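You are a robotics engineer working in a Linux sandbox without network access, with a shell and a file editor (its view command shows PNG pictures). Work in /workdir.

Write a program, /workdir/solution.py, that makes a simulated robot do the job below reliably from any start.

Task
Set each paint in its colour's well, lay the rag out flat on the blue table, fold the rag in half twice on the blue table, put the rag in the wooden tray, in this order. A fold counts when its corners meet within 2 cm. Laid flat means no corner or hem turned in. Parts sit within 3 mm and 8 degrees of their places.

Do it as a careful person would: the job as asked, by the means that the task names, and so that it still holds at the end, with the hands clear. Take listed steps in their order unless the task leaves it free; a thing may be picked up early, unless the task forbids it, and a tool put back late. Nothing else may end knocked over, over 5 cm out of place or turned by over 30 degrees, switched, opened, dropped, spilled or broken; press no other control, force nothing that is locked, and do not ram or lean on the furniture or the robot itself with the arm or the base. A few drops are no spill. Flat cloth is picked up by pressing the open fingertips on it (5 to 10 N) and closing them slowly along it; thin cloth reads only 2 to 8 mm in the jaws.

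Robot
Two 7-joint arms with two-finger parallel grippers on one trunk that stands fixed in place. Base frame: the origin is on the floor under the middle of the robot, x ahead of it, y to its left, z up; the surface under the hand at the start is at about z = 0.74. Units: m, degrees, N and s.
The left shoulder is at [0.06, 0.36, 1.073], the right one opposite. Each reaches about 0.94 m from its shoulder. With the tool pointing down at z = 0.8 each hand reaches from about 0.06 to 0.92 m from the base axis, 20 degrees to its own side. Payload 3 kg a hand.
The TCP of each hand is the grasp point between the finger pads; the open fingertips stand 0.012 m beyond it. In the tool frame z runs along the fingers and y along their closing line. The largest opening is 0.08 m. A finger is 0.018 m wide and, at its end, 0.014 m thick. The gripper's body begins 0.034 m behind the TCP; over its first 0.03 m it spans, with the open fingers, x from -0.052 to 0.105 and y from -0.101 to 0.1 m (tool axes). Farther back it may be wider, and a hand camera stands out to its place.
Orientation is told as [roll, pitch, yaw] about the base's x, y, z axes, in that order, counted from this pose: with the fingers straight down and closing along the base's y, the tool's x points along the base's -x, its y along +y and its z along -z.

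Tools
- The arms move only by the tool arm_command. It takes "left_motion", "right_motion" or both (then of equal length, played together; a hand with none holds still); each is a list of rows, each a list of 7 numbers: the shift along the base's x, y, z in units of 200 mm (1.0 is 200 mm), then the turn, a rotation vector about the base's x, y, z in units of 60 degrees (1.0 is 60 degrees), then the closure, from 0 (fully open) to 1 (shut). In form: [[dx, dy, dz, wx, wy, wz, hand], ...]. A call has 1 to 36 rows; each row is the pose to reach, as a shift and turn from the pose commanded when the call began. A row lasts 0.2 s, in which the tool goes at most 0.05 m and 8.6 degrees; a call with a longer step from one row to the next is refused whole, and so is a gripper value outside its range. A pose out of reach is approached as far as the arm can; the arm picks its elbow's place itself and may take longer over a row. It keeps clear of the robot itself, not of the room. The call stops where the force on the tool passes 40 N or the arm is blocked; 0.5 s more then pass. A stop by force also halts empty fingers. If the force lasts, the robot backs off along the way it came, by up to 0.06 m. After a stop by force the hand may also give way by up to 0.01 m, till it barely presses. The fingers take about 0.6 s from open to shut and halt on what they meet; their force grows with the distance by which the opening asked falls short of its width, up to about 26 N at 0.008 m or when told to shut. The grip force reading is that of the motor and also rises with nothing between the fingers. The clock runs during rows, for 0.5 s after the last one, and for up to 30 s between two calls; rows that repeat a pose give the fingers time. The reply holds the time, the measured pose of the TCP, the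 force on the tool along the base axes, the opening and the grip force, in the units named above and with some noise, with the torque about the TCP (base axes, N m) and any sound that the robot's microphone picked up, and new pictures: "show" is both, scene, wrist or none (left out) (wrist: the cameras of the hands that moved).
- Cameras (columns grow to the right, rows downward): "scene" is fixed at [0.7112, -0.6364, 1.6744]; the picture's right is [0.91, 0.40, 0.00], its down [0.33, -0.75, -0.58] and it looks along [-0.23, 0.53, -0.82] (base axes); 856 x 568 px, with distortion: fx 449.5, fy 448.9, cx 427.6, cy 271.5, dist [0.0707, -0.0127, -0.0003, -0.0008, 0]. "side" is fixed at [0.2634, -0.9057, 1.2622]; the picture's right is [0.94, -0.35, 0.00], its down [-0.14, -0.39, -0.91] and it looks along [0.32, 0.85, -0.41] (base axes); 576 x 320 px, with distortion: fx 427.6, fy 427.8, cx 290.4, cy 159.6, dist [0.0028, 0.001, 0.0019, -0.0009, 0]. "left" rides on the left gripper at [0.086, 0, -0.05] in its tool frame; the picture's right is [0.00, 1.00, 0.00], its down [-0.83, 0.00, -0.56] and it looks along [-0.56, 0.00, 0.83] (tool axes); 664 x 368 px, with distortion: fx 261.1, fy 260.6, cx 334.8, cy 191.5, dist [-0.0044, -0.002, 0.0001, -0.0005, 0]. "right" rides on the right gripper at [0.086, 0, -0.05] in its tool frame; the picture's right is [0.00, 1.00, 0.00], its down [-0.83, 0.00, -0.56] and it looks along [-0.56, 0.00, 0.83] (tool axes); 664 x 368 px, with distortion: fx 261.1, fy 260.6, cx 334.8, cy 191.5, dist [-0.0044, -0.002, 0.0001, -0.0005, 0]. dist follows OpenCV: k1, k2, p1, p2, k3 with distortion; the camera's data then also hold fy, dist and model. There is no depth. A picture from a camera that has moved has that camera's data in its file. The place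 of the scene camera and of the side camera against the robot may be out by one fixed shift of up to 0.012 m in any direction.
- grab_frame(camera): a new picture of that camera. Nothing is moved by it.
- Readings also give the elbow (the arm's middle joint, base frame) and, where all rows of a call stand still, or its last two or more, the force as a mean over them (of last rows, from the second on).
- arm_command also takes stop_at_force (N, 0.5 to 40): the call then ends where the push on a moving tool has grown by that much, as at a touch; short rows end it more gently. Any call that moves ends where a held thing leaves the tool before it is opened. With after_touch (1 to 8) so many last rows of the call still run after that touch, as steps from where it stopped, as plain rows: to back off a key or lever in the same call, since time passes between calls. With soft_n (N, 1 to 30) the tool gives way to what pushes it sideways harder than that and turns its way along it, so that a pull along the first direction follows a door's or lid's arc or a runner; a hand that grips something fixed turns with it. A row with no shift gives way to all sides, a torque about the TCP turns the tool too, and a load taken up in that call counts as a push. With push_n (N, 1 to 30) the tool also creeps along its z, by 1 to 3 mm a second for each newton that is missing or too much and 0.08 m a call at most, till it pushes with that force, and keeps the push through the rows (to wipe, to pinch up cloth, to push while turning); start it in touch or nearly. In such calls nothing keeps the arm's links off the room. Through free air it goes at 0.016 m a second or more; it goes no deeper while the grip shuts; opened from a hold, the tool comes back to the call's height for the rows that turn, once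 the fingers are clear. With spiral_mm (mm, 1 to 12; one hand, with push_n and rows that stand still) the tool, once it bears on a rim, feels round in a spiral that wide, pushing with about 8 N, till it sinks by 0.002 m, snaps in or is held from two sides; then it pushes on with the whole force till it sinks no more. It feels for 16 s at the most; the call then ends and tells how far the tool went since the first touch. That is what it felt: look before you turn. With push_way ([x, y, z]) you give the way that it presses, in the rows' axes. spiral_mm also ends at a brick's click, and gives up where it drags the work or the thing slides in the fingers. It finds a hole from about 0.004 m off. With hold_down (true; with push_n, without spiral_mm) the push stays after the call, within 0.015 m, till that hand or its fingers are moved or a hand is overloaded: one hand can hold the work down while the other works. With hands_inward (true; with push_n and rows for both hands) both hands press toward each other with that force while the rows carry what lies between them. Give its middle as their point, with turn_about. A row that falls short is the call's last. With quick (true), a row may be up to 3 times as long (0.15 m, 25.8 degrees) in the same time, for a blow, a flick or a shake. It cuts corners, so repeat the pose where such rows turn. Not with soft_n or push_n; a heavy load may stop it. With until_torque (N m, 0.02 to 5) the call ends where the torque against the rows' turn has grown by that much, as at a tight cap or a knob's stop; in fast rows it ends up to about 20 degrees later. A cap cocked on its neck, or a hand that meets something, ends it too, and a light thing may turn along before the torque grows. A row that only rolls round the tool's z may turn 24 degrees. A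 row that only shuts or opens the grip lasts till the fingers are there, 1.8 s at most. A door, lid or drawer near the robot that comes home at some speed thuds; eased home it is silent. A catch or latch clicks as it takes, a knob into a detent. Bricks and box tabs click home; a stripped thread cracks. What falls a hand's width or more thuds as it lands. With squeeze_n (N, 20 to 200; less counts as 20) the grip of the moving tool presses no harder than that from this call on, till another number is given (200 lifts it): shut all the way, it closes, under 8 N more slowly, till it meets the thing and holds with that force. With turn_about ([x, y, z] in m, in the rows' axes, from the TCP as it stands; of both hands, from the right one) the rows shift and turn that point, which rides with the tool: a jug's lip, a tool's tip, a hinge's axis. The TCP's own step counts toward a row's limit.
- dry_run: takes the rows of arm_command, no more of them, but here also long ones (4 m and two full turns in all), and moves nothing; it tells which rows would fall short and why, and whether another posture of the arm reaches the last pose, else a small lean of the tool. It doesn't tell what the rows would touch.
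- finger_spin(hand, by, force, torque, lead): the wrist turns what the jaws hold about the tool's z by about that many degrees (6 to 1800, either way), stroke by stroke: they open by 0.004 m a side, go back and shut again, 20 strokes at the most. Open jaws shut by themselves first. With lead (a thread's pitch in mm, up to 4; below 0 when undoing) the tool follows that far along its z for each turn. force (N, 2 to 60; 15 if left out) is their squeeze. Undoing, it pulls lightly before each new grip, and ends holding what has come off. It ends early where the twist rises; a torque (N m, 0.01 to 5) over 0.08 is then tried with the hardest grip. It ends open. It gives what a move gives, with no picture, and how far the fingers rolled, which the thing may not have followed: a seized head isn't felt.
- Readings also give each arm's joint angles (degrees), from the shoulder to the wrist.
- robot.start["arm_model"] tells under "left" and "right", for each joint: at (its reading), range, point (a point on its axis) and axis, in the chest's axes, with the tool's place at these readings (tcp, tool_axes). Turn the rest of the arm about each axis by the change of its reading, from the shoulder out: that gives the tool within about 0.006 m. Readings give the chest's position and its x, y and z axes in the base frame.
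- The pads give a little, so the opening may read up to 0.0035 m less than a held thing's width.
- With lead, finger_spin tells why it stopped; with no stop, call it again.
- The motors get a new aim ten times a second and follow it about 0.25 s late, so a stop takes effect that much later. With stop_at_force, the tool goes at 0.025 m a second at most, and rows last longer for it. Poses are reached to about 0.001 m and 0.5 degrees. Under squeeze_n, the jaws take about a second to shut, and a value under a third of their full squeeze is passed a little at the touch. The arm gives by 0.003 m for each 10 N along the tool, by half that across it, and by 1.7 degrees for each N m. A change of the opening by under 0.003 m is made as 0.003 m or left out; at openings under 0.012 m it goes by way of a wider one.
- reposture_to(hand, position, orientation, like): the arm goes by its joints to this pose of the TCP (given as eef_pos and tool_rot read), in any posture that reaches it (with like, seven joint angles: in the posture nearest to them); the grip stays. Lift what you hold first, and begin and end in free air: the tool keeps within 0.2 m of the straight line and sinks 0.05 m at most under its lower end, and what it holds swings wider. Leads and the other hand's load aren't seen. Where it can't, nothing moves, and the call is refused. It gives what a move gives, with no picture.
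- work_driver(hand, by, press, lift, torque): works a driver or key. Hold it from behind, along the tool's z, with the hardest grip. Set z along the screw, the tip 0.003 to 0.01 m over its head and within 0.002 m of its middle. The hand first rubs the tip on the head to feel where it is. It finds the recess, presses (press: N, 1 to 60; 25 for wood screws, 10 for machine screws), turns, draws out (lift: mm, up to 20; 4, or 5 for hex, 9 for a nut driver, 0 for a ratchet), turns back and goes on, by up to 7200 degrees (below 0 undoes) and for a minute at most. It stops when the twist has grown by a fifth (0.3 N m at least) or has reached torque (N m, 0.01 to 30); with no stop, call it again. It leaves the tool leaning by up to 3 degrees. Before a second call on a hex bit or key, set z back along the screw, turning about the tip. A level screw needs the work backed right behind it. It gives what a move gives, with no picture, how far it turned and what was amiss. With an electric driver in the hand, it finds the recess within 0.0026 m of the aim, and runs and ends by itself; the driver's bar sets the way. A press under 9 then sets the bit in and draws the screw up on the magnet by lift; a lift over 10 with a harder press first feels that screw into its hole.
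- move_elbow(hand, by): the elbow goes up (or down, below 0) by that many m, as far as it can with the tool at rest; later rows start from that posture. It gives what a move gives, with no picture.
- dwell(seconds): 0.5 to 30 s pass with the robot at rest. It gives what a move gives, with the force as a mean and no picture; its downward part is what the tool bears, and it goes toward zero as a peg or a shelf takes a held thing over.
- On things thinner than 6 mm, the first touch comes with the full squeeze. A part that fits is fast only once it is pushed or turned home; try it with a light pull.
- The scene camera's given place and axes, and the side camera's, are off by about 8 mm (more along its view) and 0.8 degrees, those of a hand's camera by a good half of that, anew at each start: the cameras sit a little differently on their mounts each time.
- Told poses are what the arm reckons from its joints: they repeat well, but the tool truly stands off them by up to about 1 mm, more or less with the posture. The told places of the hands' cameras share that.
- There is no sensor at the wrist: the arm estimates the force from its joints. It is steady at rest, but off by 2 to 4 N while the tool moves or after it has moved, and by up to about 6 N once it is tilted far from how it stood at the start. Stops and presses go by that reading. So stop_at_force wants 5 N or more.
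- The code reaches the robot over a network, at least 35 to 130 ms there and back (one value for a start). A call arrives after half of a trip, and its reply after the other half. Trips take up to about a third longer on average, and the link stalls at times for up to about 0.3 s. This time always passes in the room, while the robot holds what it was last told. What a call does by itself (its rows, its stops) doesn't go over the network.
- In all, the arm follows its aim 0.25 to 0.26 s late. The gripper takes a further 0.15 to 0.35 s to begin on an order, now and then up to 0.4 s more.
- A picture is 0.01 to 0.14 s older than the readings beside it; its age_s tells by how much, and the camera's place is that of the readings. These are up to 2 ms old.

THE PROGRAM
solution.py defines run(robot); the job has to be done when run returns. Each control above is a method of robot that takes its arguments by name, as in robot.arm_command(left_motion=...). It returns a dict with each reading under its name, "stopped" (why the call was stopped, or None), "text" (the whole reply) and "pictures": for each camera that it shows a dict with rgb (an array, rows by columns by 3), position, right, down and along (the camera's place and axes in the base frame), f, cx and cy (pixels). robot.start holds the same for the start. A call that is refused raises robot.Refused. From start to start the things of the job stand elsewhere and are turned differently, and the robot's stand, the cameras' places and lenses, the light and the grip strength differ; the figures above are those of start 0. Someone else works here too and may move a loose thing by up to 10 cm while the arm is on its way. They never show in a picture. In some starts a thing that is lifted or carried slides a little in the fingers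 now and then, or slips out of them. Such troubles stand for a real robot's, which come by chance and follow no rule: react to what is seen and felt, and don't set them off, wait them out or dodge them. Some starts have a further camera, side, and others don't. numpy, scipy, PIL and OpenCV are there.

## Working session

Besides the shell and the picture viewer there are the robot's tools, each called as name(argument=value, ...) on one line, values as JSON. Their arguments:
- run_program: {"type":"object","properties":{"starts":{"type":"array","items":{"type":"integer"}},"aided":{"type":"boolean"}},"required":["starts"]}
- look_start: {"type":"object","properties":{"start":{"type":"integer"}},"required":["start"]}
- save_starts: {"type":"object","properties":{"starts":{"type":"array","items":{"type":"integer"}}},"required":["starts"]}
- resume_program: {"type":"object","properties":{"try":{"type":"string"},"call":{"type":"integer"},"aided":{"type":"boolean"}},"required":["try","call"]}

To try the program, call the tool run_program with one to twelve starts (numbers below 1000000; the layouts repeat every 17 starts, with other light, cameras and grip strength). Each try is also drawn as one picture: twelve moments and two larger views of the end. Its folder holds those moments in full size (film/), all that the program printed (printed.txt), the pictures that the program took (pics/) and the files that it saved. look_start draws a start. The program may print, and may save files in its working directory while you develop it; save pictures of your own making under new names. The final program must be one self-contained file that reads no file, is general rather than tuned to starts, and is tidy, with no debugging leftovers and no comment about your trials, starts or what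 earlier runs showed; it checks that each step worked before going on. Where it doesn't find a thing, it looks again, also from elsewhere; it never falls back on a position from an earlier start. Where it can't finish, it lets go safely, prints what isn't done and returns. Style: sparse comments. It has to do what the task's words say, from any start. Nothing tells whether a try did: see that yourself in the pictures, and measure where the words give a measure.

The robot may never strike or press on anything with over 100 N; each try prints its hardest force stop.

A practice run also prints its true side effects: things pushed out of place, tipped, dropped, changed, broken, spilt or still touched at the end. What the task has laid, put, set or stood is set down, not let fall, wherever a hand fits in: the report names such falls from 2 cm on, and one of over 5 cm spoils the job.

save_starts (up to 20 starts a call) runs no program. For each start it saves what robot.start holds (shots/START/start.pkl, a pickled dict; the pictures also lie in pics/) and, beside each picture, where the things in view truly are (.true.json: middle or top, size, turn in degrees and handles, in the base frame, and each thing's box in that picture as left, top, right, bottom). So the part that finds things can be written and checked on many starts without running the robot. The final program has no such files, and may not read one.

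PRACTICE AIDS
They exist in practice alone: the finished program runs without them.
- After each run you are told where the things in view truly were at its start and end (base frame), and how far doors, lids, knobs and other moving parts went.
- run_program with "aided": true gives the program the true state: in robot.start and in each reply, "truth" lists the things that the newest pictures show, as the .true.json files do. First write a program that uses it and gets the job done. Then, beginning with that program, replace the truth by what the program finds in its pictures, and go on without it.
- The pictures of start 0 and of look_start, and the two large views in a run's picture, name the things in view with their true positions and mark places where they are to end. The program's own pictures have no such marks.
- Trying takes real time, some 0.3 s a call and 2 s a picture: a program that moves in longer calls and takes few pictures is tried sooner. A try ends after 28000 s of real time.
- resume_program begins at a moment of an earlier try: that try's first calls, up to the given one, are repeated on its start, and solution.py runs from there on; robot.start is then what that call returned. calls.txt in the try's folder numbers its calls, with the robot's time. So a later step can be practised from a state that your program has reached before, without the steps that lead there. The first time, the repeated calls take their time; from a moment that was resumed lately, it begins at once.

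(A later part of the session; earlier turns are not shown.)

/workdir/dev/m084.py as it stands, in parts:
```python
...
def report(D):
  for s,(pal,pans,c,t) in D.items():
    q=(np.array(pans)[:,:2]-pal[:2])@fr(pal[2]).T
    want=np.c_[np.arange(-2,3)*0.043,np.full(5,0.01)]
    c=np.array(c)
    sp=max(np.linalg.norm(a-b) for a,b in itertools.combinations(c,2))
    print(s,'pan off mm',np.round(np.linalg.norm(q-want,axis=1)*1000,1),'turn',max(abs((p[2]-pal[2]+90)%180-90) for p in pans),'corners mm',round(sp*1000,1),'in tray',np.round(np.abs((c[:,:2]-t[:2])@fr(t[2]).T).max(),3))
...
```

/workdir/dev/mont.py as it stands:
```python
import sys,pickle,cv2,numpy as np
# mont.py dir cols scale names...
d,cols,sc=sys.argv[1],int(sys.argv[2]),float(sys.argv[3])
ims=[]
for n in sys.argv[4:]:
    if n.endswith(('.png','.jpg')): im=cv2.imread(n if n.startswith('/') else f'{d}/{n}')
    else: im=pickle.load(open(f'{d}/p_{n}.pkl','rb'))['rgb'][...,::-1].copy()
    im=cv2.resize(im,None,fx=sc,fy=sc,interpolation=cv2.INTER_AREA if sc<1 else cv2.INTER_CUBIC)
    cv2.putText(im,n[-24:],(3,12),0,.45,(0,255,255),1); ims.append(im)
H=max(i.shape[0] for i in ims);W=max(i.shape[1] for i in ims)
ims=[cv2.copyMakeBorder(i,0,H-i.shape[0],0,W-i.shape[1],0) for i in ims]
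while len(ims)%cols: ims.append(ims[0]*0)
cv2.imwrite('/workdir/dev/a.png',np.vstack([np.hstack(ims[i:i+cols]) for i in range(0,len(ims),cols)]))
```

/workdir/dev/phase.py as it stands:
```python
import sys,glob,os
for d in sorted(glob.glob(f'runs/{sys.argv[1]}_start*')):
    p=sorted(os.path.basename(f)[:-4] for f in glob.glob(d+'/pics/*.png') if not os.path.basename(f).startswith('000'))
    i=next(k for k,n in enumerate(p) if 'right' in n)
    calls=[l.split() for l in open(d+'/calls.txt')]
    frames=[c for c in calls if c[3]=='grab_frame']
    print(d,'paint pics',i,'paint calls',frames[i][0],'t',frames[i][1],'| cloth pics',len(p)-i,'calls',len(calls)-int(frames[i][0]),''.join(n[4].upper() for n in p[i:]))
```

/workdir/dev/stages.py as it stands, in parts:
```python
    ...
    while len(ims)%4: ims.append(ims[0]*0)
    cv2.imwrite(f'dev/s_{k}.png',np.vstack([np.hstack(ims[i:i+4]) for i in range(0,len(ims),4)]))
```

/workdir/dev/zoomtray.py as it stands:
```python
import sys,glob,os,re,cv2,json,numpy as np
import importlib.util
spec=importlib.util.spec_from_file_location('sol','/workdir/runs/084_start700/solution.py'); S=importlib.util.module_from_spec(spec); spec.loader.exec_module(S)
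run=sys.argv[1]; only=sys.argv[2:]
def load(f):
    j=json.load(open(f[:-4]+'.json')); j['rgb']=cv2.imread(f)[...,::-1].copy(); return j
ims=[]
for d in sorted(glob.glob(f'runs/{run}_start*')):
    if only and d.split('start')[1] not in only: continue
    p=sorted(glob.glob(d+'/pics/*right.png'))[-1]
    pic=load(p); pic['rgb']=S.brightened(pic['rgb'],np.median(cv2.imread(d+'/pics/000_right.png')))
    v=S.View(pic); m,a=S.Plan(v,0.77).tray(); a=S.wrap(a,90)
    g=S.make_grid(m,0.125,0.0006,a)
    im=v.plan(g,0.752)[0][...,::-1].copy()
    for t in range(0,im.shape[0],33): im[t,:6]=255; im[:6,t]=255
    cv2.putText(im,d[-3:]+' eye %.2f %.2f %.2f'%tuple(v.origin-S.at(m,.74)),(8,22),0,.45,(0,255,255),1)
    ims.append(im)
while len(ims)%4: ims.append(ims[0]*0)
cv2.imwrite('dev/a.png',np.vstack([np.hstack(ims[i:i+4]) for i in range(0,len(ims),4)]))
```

```bash
cd /workdir; cat > dev/m096.py <<'E'
from m084 import report
D={
3060:((0.623,0.586,150),[(0.692,0.535,-30),(0.655,0.556,-30),(0.617,0.578,-30),(0.58,0.599,-31),(0.543,0.62,-29)],[[0.511,-0.175,0.748],[0.512,-0.171,0.75],[0.507,-0.17,0.752],[0.509,-0.172,0.746]],(0.556,-0.079,-63)),
3061:((0.578,0.442,-77),[(0.568,0.528,-77),(0.578,0.486,-78),(0.587,0.444,-77),(0.597,0.402,-77),(0.606,0.36,-77)],[[0.402,-0.1,0.749],[0.404,-0.1,0.751],[0.403,-0.095,0.752],[0.402,-0.095,0.746]],(0.499,-0.037,-96)),
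3062:((0.778,0.439,165),[(0.858,0.407,-15),(0.816,0.418,-15),(0.775,0.43,-15),(0.733,0.44,-15),(0.692,0.452,-15)],[[0.666,-0.152,0.75],[0.668,-0.159,0.751],[0.671,-0.151,0.752],[0.673,-0.154,0.746]],(0.781,-0.133,-115)),
3065:((0.686,0.436,100),[(0.691,0.349,-80),(0.683,0.392,-80),(0.676,0.435,-80),(0.669,0.477,-80),(0.662,0.519,-81)],[[0.571,-0.134,0.749],[0.578,-0.132,0.75],[0.574,-0.128,0.753],[0.573,-0.13,0.746]],(0.666,-0.064,-93)),
3066:((0.498,0.372,59),[(0.445,0.303,-121),(0.468,0.34,-121),(0.489,0.377,-121),(0.511,0.414,-121),(0.534,0.451,-121)],[[0.442,-0.24,0.748],[0.446,-0.241,0.749],[0.444,-0.231,0.752],[0.445,-0.231,0.746]],(0.511,-0.153,-75)),
3067:((0.63,0.363,-30),[(0.56,0.415,-29),(0.598,0.393,-29),(0.635,0.372,-30),(0.672,0.351,-29),(0.709,0.33,-29)],[[0.475,-0.178,0.749],[0.478,-0.182,0.75],[0.479,-0.177,0.752],[0.482,-0.181,0.746]],(0.588,-0.153,-114)),
3068:((0.584,0.395,-96),[(0.603,0.479,-96),(0.599,0.436,-96),(0.594,0.394,-96),(0.59,0.351,-96),(0.585,0.309,-96)],[[0.504,-0.153,0.748],[0.505,-0.155,0.75],[0.503,-0.15,0.752],[0.507,-0.146,0.746]],(0.581,-0.079,-81)),
3070:((0.577,0.557,84),[(0.559,0.472,-96),(0.563,0.515,-96),(0.567,0.558,-96),(0.572,0.6,-96),(0.576,0.643,-96)],[[0.557,-0.123,0.748],[0.555,-0.126,0.75],[0.554,-0.12,0.752],[0.562,-0.119,0.746]],(0.638,-0.044,-86)),
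3073:((0.62,0.31,88),[(0.608,0.224,-91),(0.609,0.267,-91),(0.61,0.309,-92),(0.611,0.353,-92),(0.613,0.395,-91)],[[0.538,-0.233,0.75],[0.542,-0.235,0.75],[0.541,-0.23,0.752],[0.542,-0.231,0.746]],(0.638,-0.178,-96)),
3075:((0.669,0.414,155),[(0.743,0.368,-25),(0.704,0.387,-25),(0.665,0.405,-25),(0.626,0.423,-25),(0.587,0.442,-25)],[[0.581,-0.204,0.75],[0.589,-0.203,0.75],[0.584,-0.201,0.752],[0.585,-0.201,0.746]],(0.633,-0.097,-63)),
}
report(D)
E
(cd dev; python m096.py | tail -10); python dev/phase.py 096
sed -i 's/^cv2.imwrite(/while len(ims)%4: ims.append(ims[0]*0)\ncv2.imwrite(/' dev/zoomf2.py dev/zoomtray.py; python dev/zoomf2.py 096; cp dev/a.png dev/a_f2.png; python dev/zoomtray.py 096; cp dev/a.png dev/a_tray.png; cat dev/stages.py; python dev/stages.py 096; cmp solution.py final_096.py && echo same; ls runs/095_start2042/pics | grep left.png | head -33 | tr '\n' ' '
```

```text
3060 pan off mm [0.8 0.3 1.2 0.8 0.6] turn 1 corners mm 7.5 in tray 0.085
3061 pan off mm [0.4 0.2 0.8 0.5 1.2] turn 1 corners mm 7.3 in tray 0.09
3062 pan off mm [0.5 1.  0.8 1.  0.5] turn 0 corners mm 8.7 in tray 0.096
3065 pan off mm [0.6 0.6 0.8 0.5 0.8] turn 1 corners mm 7.8 in tray 0.091
3066 pan off mm [0.5 0.8 0.5 0.6 0.3] turn 0 corners mm 10.6 in tray 0.089
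3067 pan off mm [0.6 0.3 0.3 0.9 1.4] turn 1 corners mm 8.2 in tray 0.093
3068 pan off mm [0.5 0.9 0.1 0.6 0.6] turn 0 corners mm 10.0 in tray 0.088
3070 pan off mm [1.1 0.5 0.1 0.9 0.6] turn 0 corners mm 10.7 in tray 0.089
3073 pan off mm [1.1 0.6 1.3 0.6 1.3] turn 1 corners mm 6.2 in tray 0.094
3075 pan off mm [0.7 0.3 0.2 0.2 0.7] turn 0 corners mm 8.1 in tray 0.095
runs/096_start3060 paint pics 28 paint calls 101 t 161.5 | cloth pics 29 calls 212 RRLLRRLLLLLLLLRLRLLLLRLLRLRRR
runs/096_start3061 paint pics 28 paint calls 102 t 154.8 | cloth pics 31 calls 219 RRRLLRRLLLLLLLLRLRLLLLRLRRRRRRR
runs/096_start3062 paint pics 28 paint calls 102 t 156.2 | cloth pics 30 calls 212 RRRLLRRLLLLLLLLRLRLLLLRLLRLRRR
runs/096_start3065 paint pics 28 paint calls 105 t 186.1 | cloth pics 31 calls 213 RRRLLRRLLLLLLLLLRLRLLLLRLLRLRRR
runs/096_start3066 paint pics 28 paint calls 105 t 154.3 | cloth pics 32 calls 234 RRRLLRRLLLLLLLLLRLRLLLLRLRRRRRRR
runs/096_start3067 paint pics 28 paint calls 101 t 145.7 | cloth pics 29 calls 211 RRLLRRLLLLLLLLRLRLLLLRLLRLRRR
runs/096_start3068 paint pics 32 paint calls 112 t 159.3 | cloth pics 29 calls 212 RRLLRRLLLLLLLLRLRLLLLRLLRLRRR
runs/096_start3070 paint pics 28 paint calls 101 t 145.7 | cloth pics 29 calls 210 RRLLRRLLLLLLLLRLRLLLLRLLRLRRR
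runs/096_start3073 paint pics 28 paint calls 101 t 148.0 | cloth pics 30 calls 213 RRRLLRRLLLLLLLLRLRLLLLRLLRLRRR
runs/096_start3075 paint pics 28 paint calls 101 t 141.5 | cloth pics 29 calls 210 RRLLRRLLLLLLLLRLRLLLLRLLRLRRR
import sys,glob,os,re,cv2,numpy as np
run=sys.argv[1]
sheets={k:[] for k in ('pal','flat','f1','f2','tray')}
for d in sorted(glob.glob(f'runs/{run}_start*')):
    p=sorted(os.path.basename(f) for f in glob.glob(d+'/pics/*.png') if not os.path.basename(f).startswith('000'))
    s=''.join(n[4].upper() for n in p)
    i=s.index('R')
    m=re.search('L{6,}R',s[i:]); e=i+m.end()-1
    idx={'pal':i-3,'flat':e-2,'f1':e+3,'f2':e+8,'tray':len(p)-1}
    for k,j in idx.items():
        im=cv2.imread(f'{d}/pics/{p[min(j,len(p)-1)]}')[:,130:540].copy()
        cv2.putText(im,d[-3:]+' '+p[min(j,len(p)-1)][:-4],(3,14),0,.5,(0,255,255),1)
        sheets[k].append(im if k!='pal' else im[30:230])
for k,ims in sheets.items():
    while len(ims)%4: ims.append(ims[0]*0)
    cv2.imwrite(f'dev/s_{k}.png',np.vstack([np.hstack(ims[i:i+4]) for i in range(0,len(ims),4)]))
same
000_left.png 003_left.png 006_left.png 008_left.png 010_left.png 013_left.png 015_left.png 018_left.png 020_left.png 029_left.png 038_left.png 040_left.png 042_left.png 055_left.png 058_left.png 060_left.png 069_left.png 078_left.png 080_left.png 082_left.png 090_left.png 096_left.png 099_left.png 101_left.png 109_left.png 117_left.png 119_left.png 122_left.png 129_left.png 135_left.png 137_left.png 139_left.png 151_left.png 
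```

View /workdir/dev/a_tray.png

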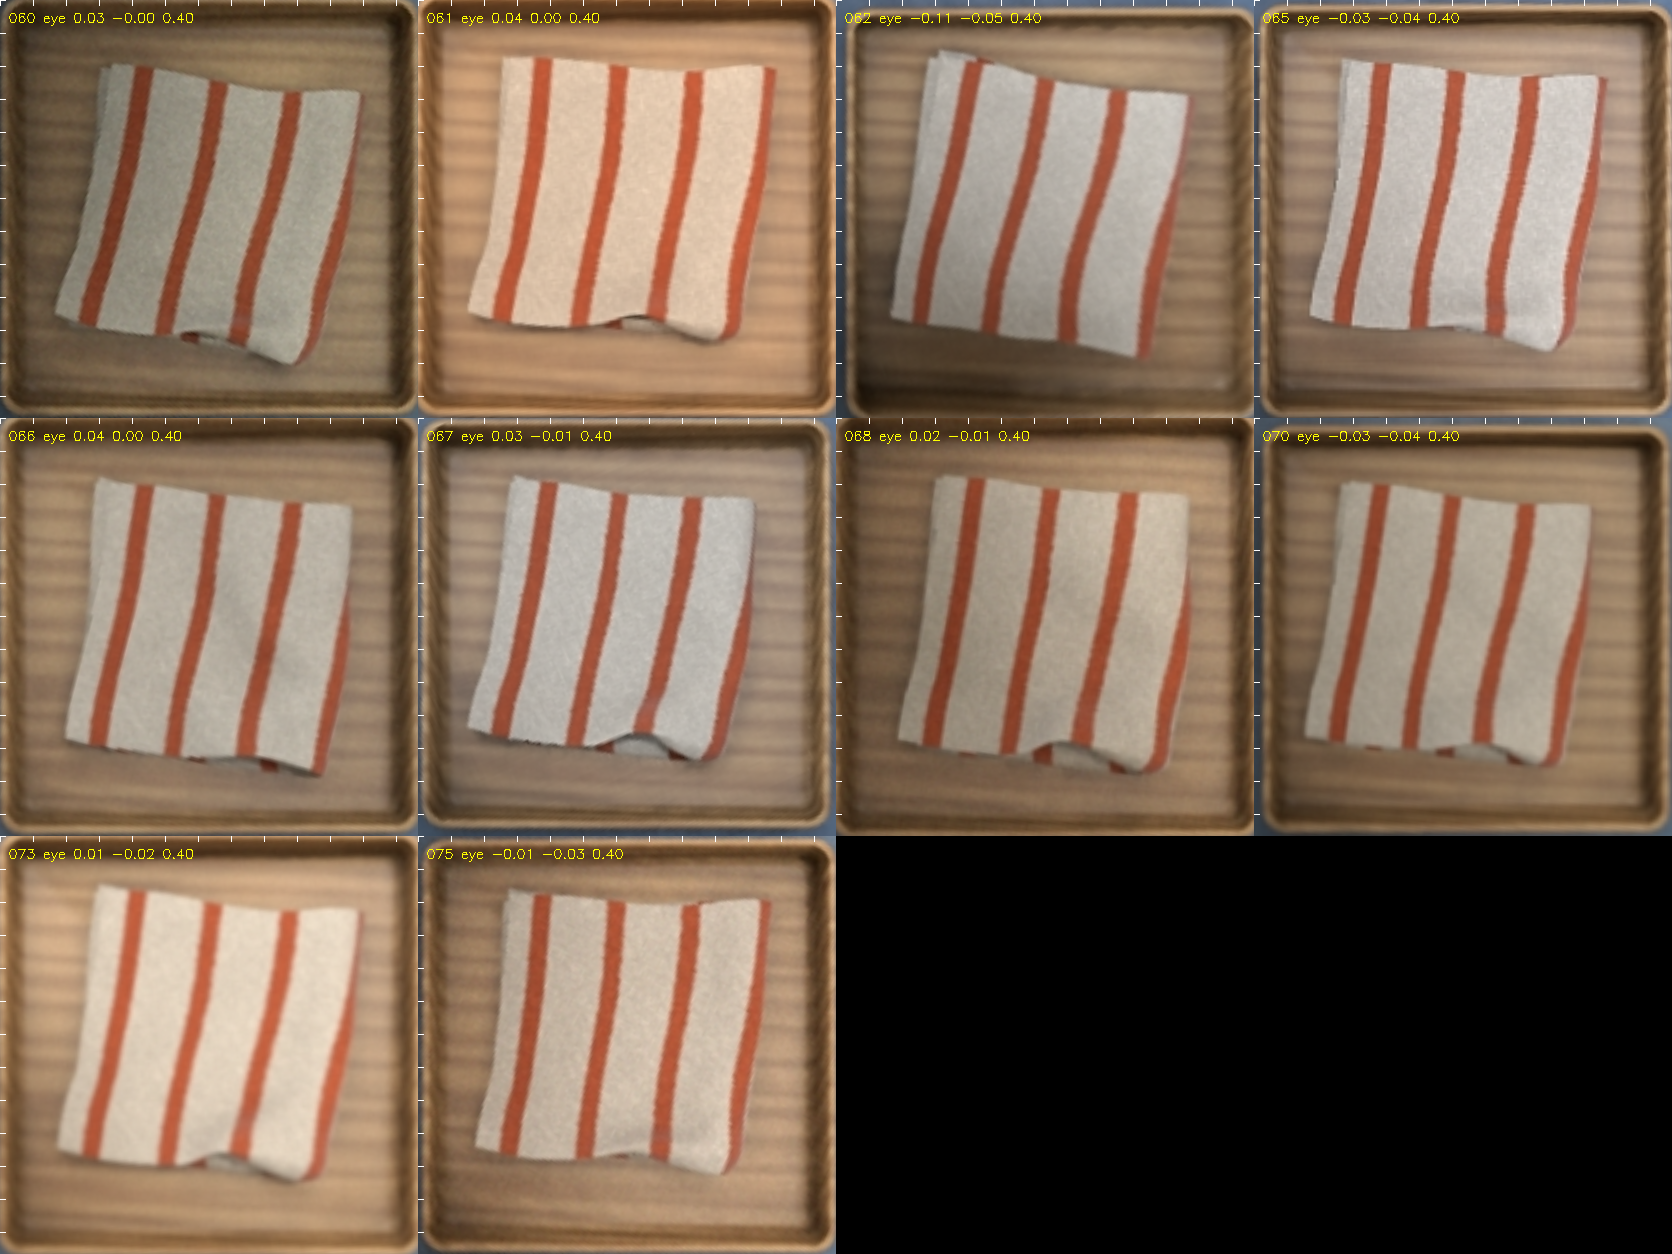

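View /workdir/dev/a_f2.png

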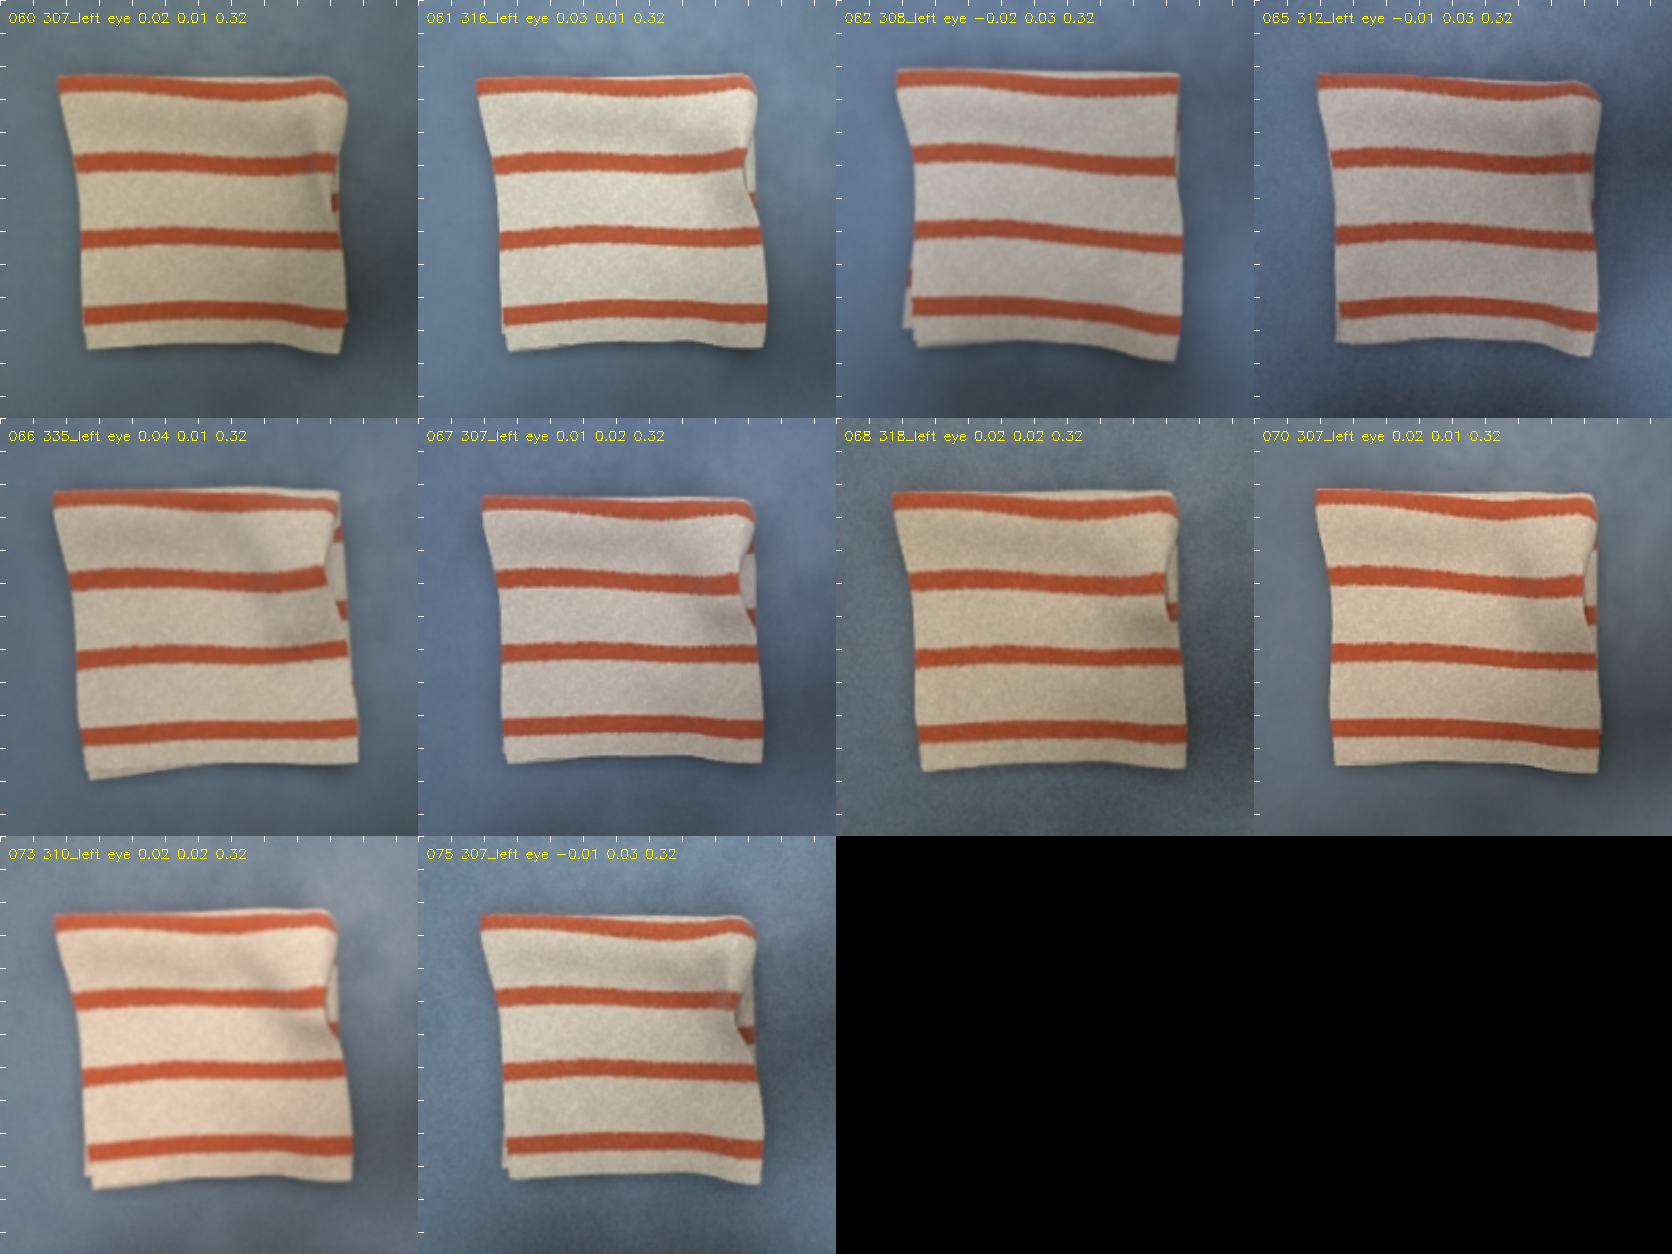

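```bash
cd /workdir && cmp solution.py final_096.py 2>&1 | head -1; ls runs/096_start3068/pics | grep png | head -40; cat runs/096_start3068/printed.txt | head -20; head -60 runs/096_start3068/calls.txt | cut -c1-170
```

```text
000_left.png
000_right.png
000_scene.png
000_side.png
003_left.png
006_left.png
008_left.png
010_left.png
013_left.png
016_left.png
018_left.png
021_left.png
029_left.png
037_left.png
039_left.png
042_left.png
050_left.png
058_left.png
060_left.png
063_left.png
071_left.png
079_left.png
081_left.png
084_left.png
086_left.png
088_left.png
091_left.png
093_left.png
102_left.png
109_left.png
111_left.png
113_left.png
122_left.png
127_left.png
130_left.png
132_left.png
135_right.png
138_right.png
141_left.png
143_left.png
Done
1 2.4 s arm_command
2 4.3 s arm_command
3 4.4 s grab_frame
4 6.9 s arm_command
5 6.9 s grab_frame
6 9.7 s arm_command
7 9.7 s grab_frame
8 11.9 s arm_command
9 11.9 s grab_frame
10 15.3 s arm_command
11 15.3 s grab_frame
12 20.2 s arm_command
13 20.3 s grab_frame
14 23.8 s arm_command
15 23.8 s grab_frame
16 25.8 s arm_command
17 25.9 s grab_frame
18 26.9 s arm_command
19 28.6 s arm_command
20 29.7 s arm_command
21 31.2 s arm_command
22 32.2 s arm_command
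23 35.0 s arm_command
24 35.0 s grab_frame
25 36.8 s arm_command
26 38.3 s arm_command
27 40.5 s arm_command
28 41.4 s arm_command
29 45.0 s arm_command
30 45.0 s grab_frame
31 48.5 s arm_command
32 48.5 s grab_frame
33 50.6 s arm_command
34 50.6 s grab_frame
35 51.7 s arm_command
36 53.3 s arm_command
37 54.4 s arm_command
38 56.0 s arm_command
39 56.9 s arm_command
40 59.3 s arm_command
41 59.3 s grab_frame
42 61.0 s arm_command
43 62.5 s arm_command
44 64.3 s arm_command
45 65.1 s arm_command
46 68.6 s arm_command
47 68.7 s grab_frame
48 72.3 s arm_command
49 72.4 s grab_frame
50 74.3 s arm_command
51 74.4 s grab_frame
52 75.4 s arm_command
53 77.0 s arm_command
54 78.2 s arm_command
55 79.7 s arm_command
56 80.7 s arm_command
57 83.0 s arm_command
58 83.1 s grab_frame
59 84.8 s arm_command
60 86.3 s arm_command
```

```bash
cd /workdir && python dev/mont.py runs/096_start3068/pics 6 0.4 016_left.png 018_left.png 021_left.png 029_left.png 037_left.png 039_left.png 042_left.png 050_left.png 058_left.png 060_left.png 063_left.png 071_left.png 079_left.png 081_left.png 084_left.png 086_left.png 088_left.png 091_left.png 093_left.png 102_left.png 109_left.png 111_left.png 113_left.png 122_left.png 127_left.png 130_left.png 132_left.png 2>&1 | tail -3; ls -la dev/a.png; sed -n 60,135p runs/096_start3068/calls.txt | awk '{printf "%s:%s:%s ", $1,$2,substr($4,1,4)}'
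```

```text
-rw-r--r-- 1 agent agent 1688380 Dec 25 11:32 dev/a.png
60:86.3:arm_ 61:88.1:arm_ 62:89.0:arm_ 63:92.6:arm_ 64:92.6:grab 65:96.1:arm_ 66:96.2:grab 67:98.2:arm_ 68:98.2:grab 69:100.7:arm_ 70:100.8:grab 71:102.8:arm_ 72:102.9:grab 73:106.5:arm_ 74:106.5:grab 75:108.5:arm_ 76:108.5:grab 77:111.2:arm_ 78:112.8:arm_ 79:113.8:arm_ 80:115.3:arm_ 81:116.2:arm_ 82:118.8:arm_ 83:118.8:grab 84:120.6:arm_ 85:122.1:arm_ 86:123.9:arm_ 87:124.8:arm_ 88:128.4:arm_ 89:128.4:grab 90:132.2:arm_ 91:132.2:grab 92:134.2:arm_ 93:134.2:grab 94:135.2:arm_ 95:136.8:arm_ 96:138.0:arm_ 97:139.5:arm_ 98:140.5:arm_ 99:143.0:arm_ 100:143.1:grab 101:145.0:arm_ 102:146.1:arm_ 103:146.8:arm_ 104:150.4:arm_ 105:150.4:grab 106:152.1:arm_ 107:152.2:grab 108:153.9:arm_ 109:154.0:grab 110:156.5:arm_ 111:159.2:arm_ 112:159.3:grab 113:161.9:arm_ 114:162.0:grab 115:164.8:arm_ 116:167.6:arm_ 117:167.6:grab 118:169.6:arm_ 119:169.7:grab 120:172.7:arm_ 121:175.3:arm_ 122:175.4:grab 123:177.9:arm_ 124:179.8:arm_ 125:181.6:arm_ 126:185.2:arm_ 127:186.7:arm_ 128:187.7:arm_ 129:189.6:arm_ 130:189.7:grab 131:192.6:arm_ 132:195.1:arm_ 133:195.2:grab 134:198.2:arm_ 135:201.9:arm_ 
```

View /workdir/dev/a.png

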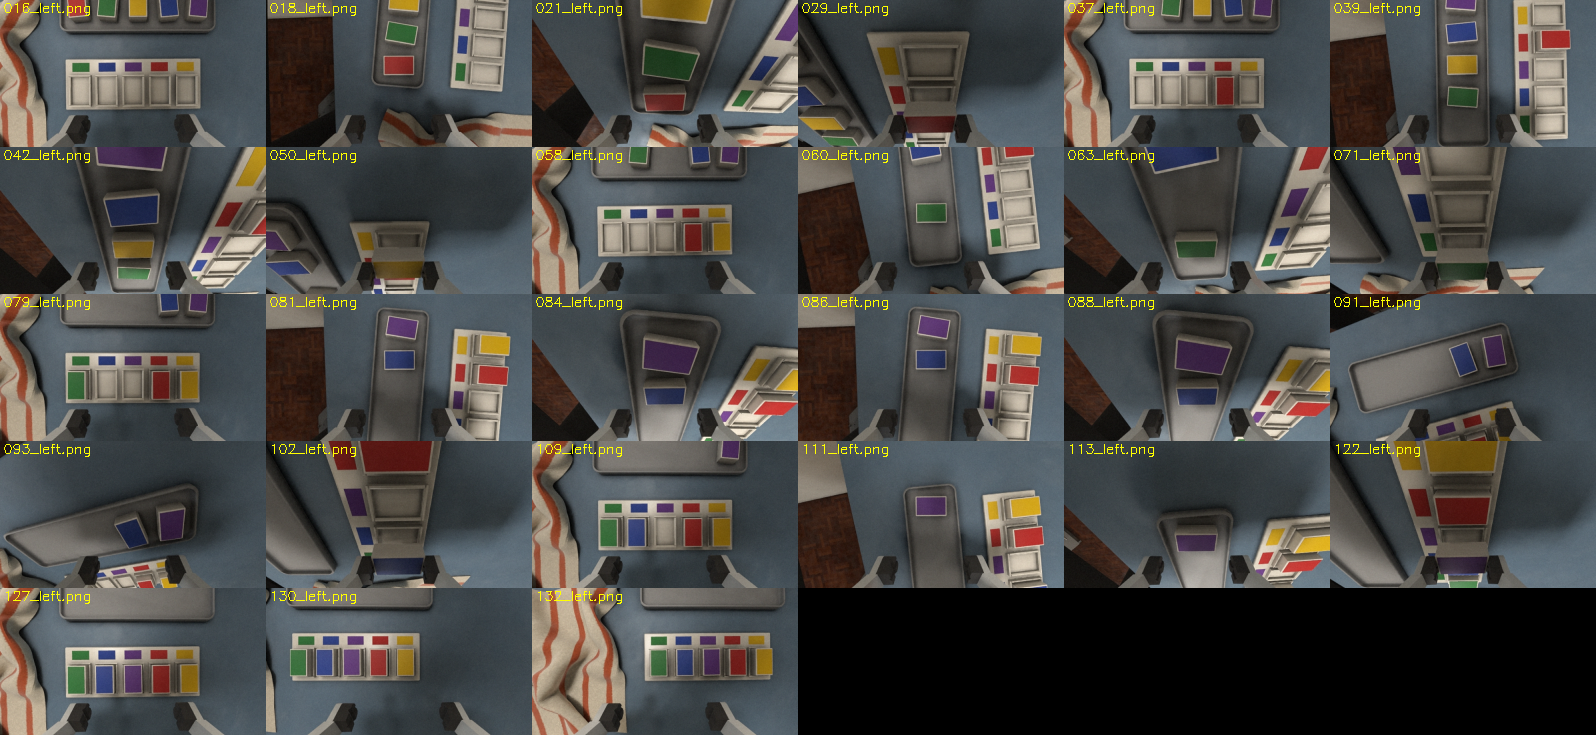

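View /workdir/dev/s_flat.png

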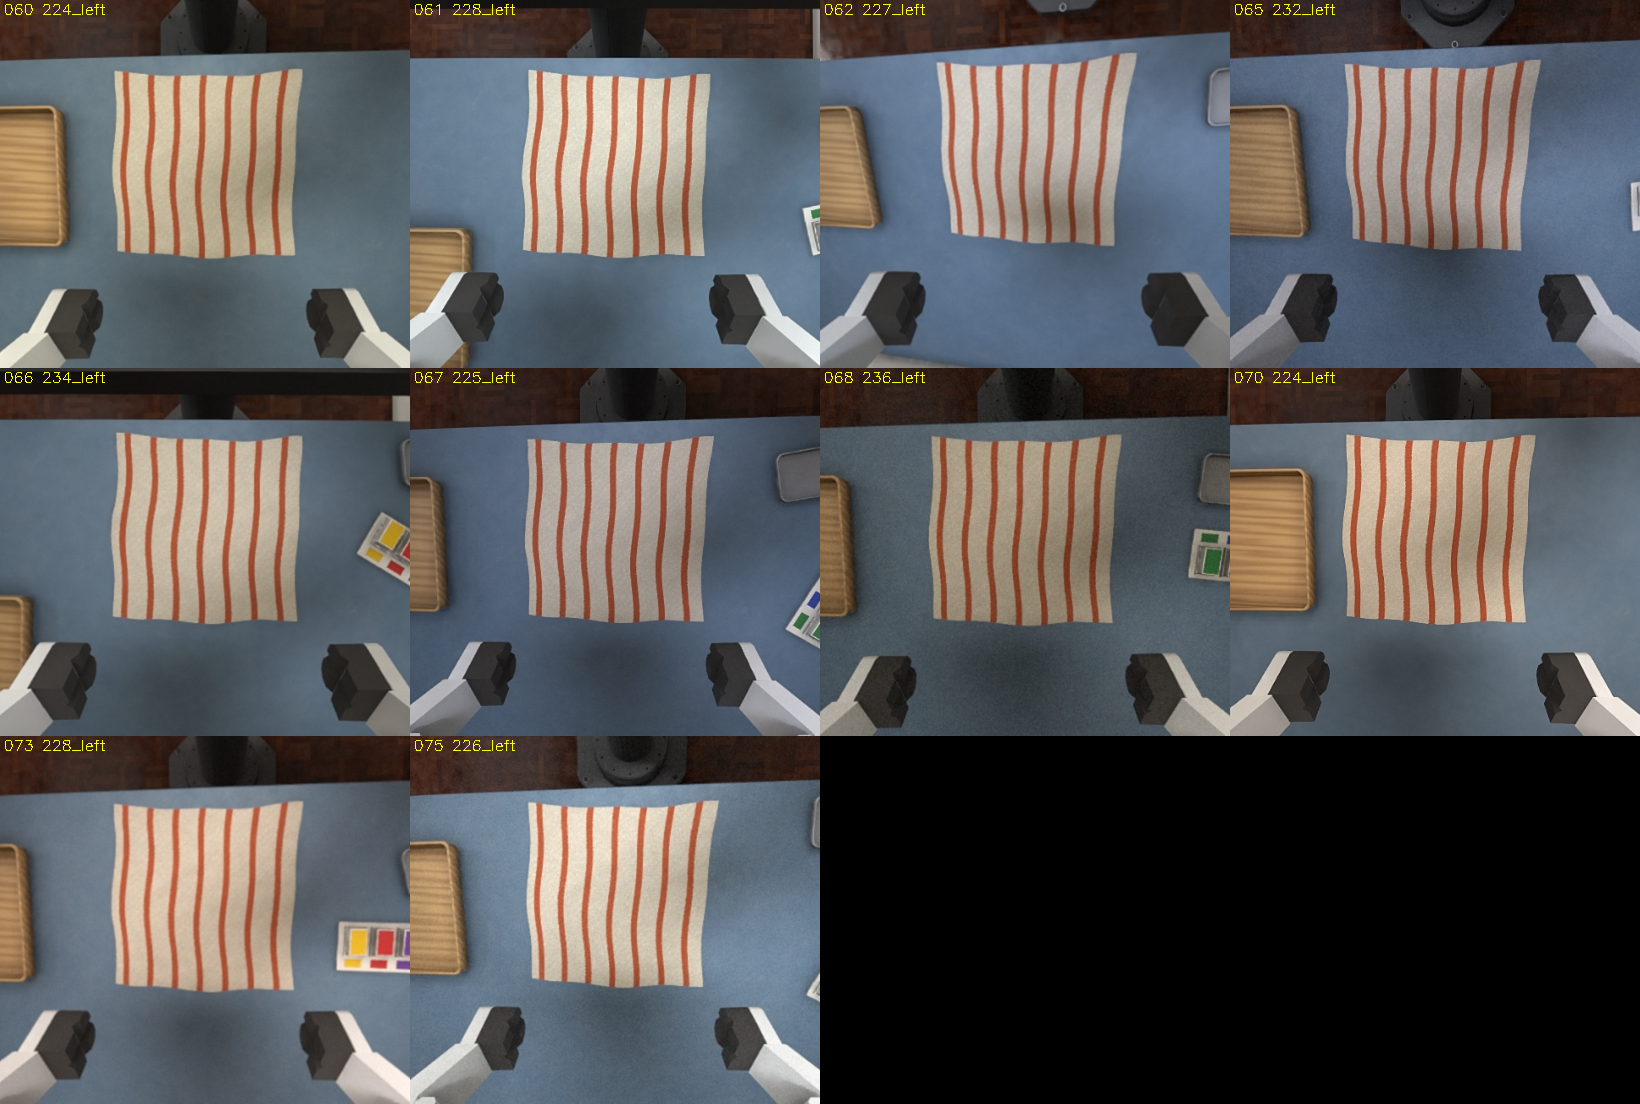

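View /workdir/dev/s_f1.png

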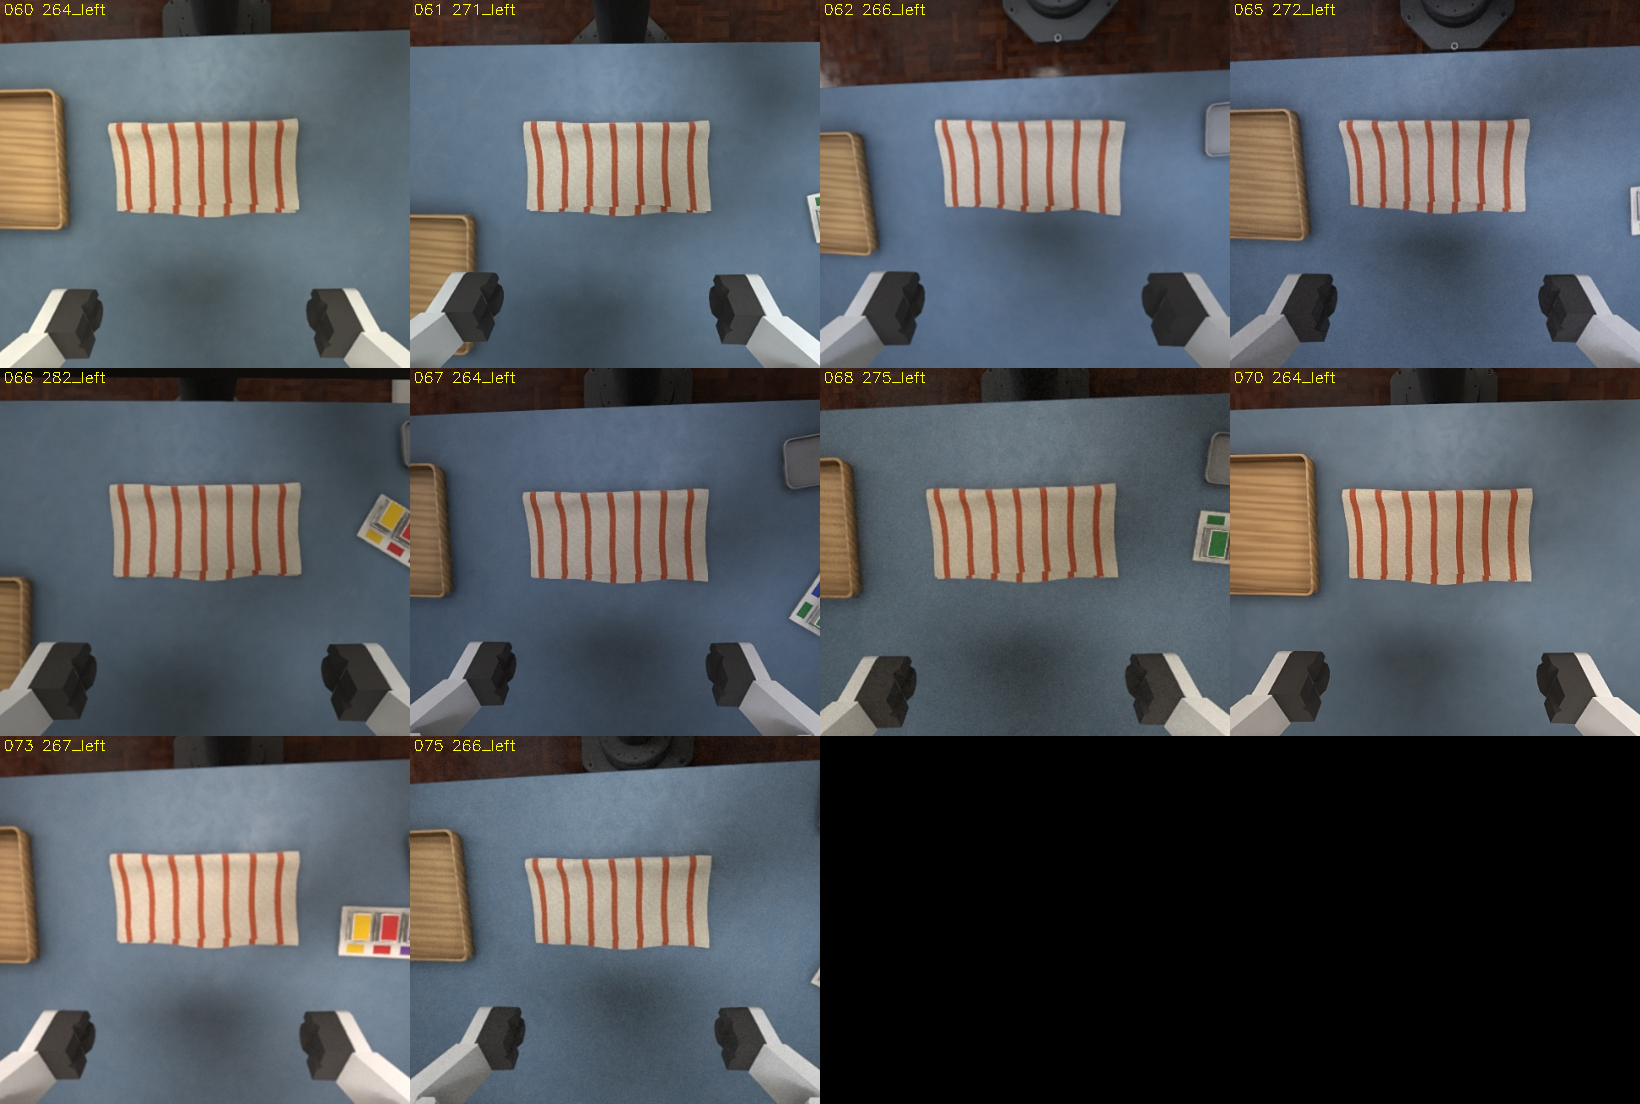

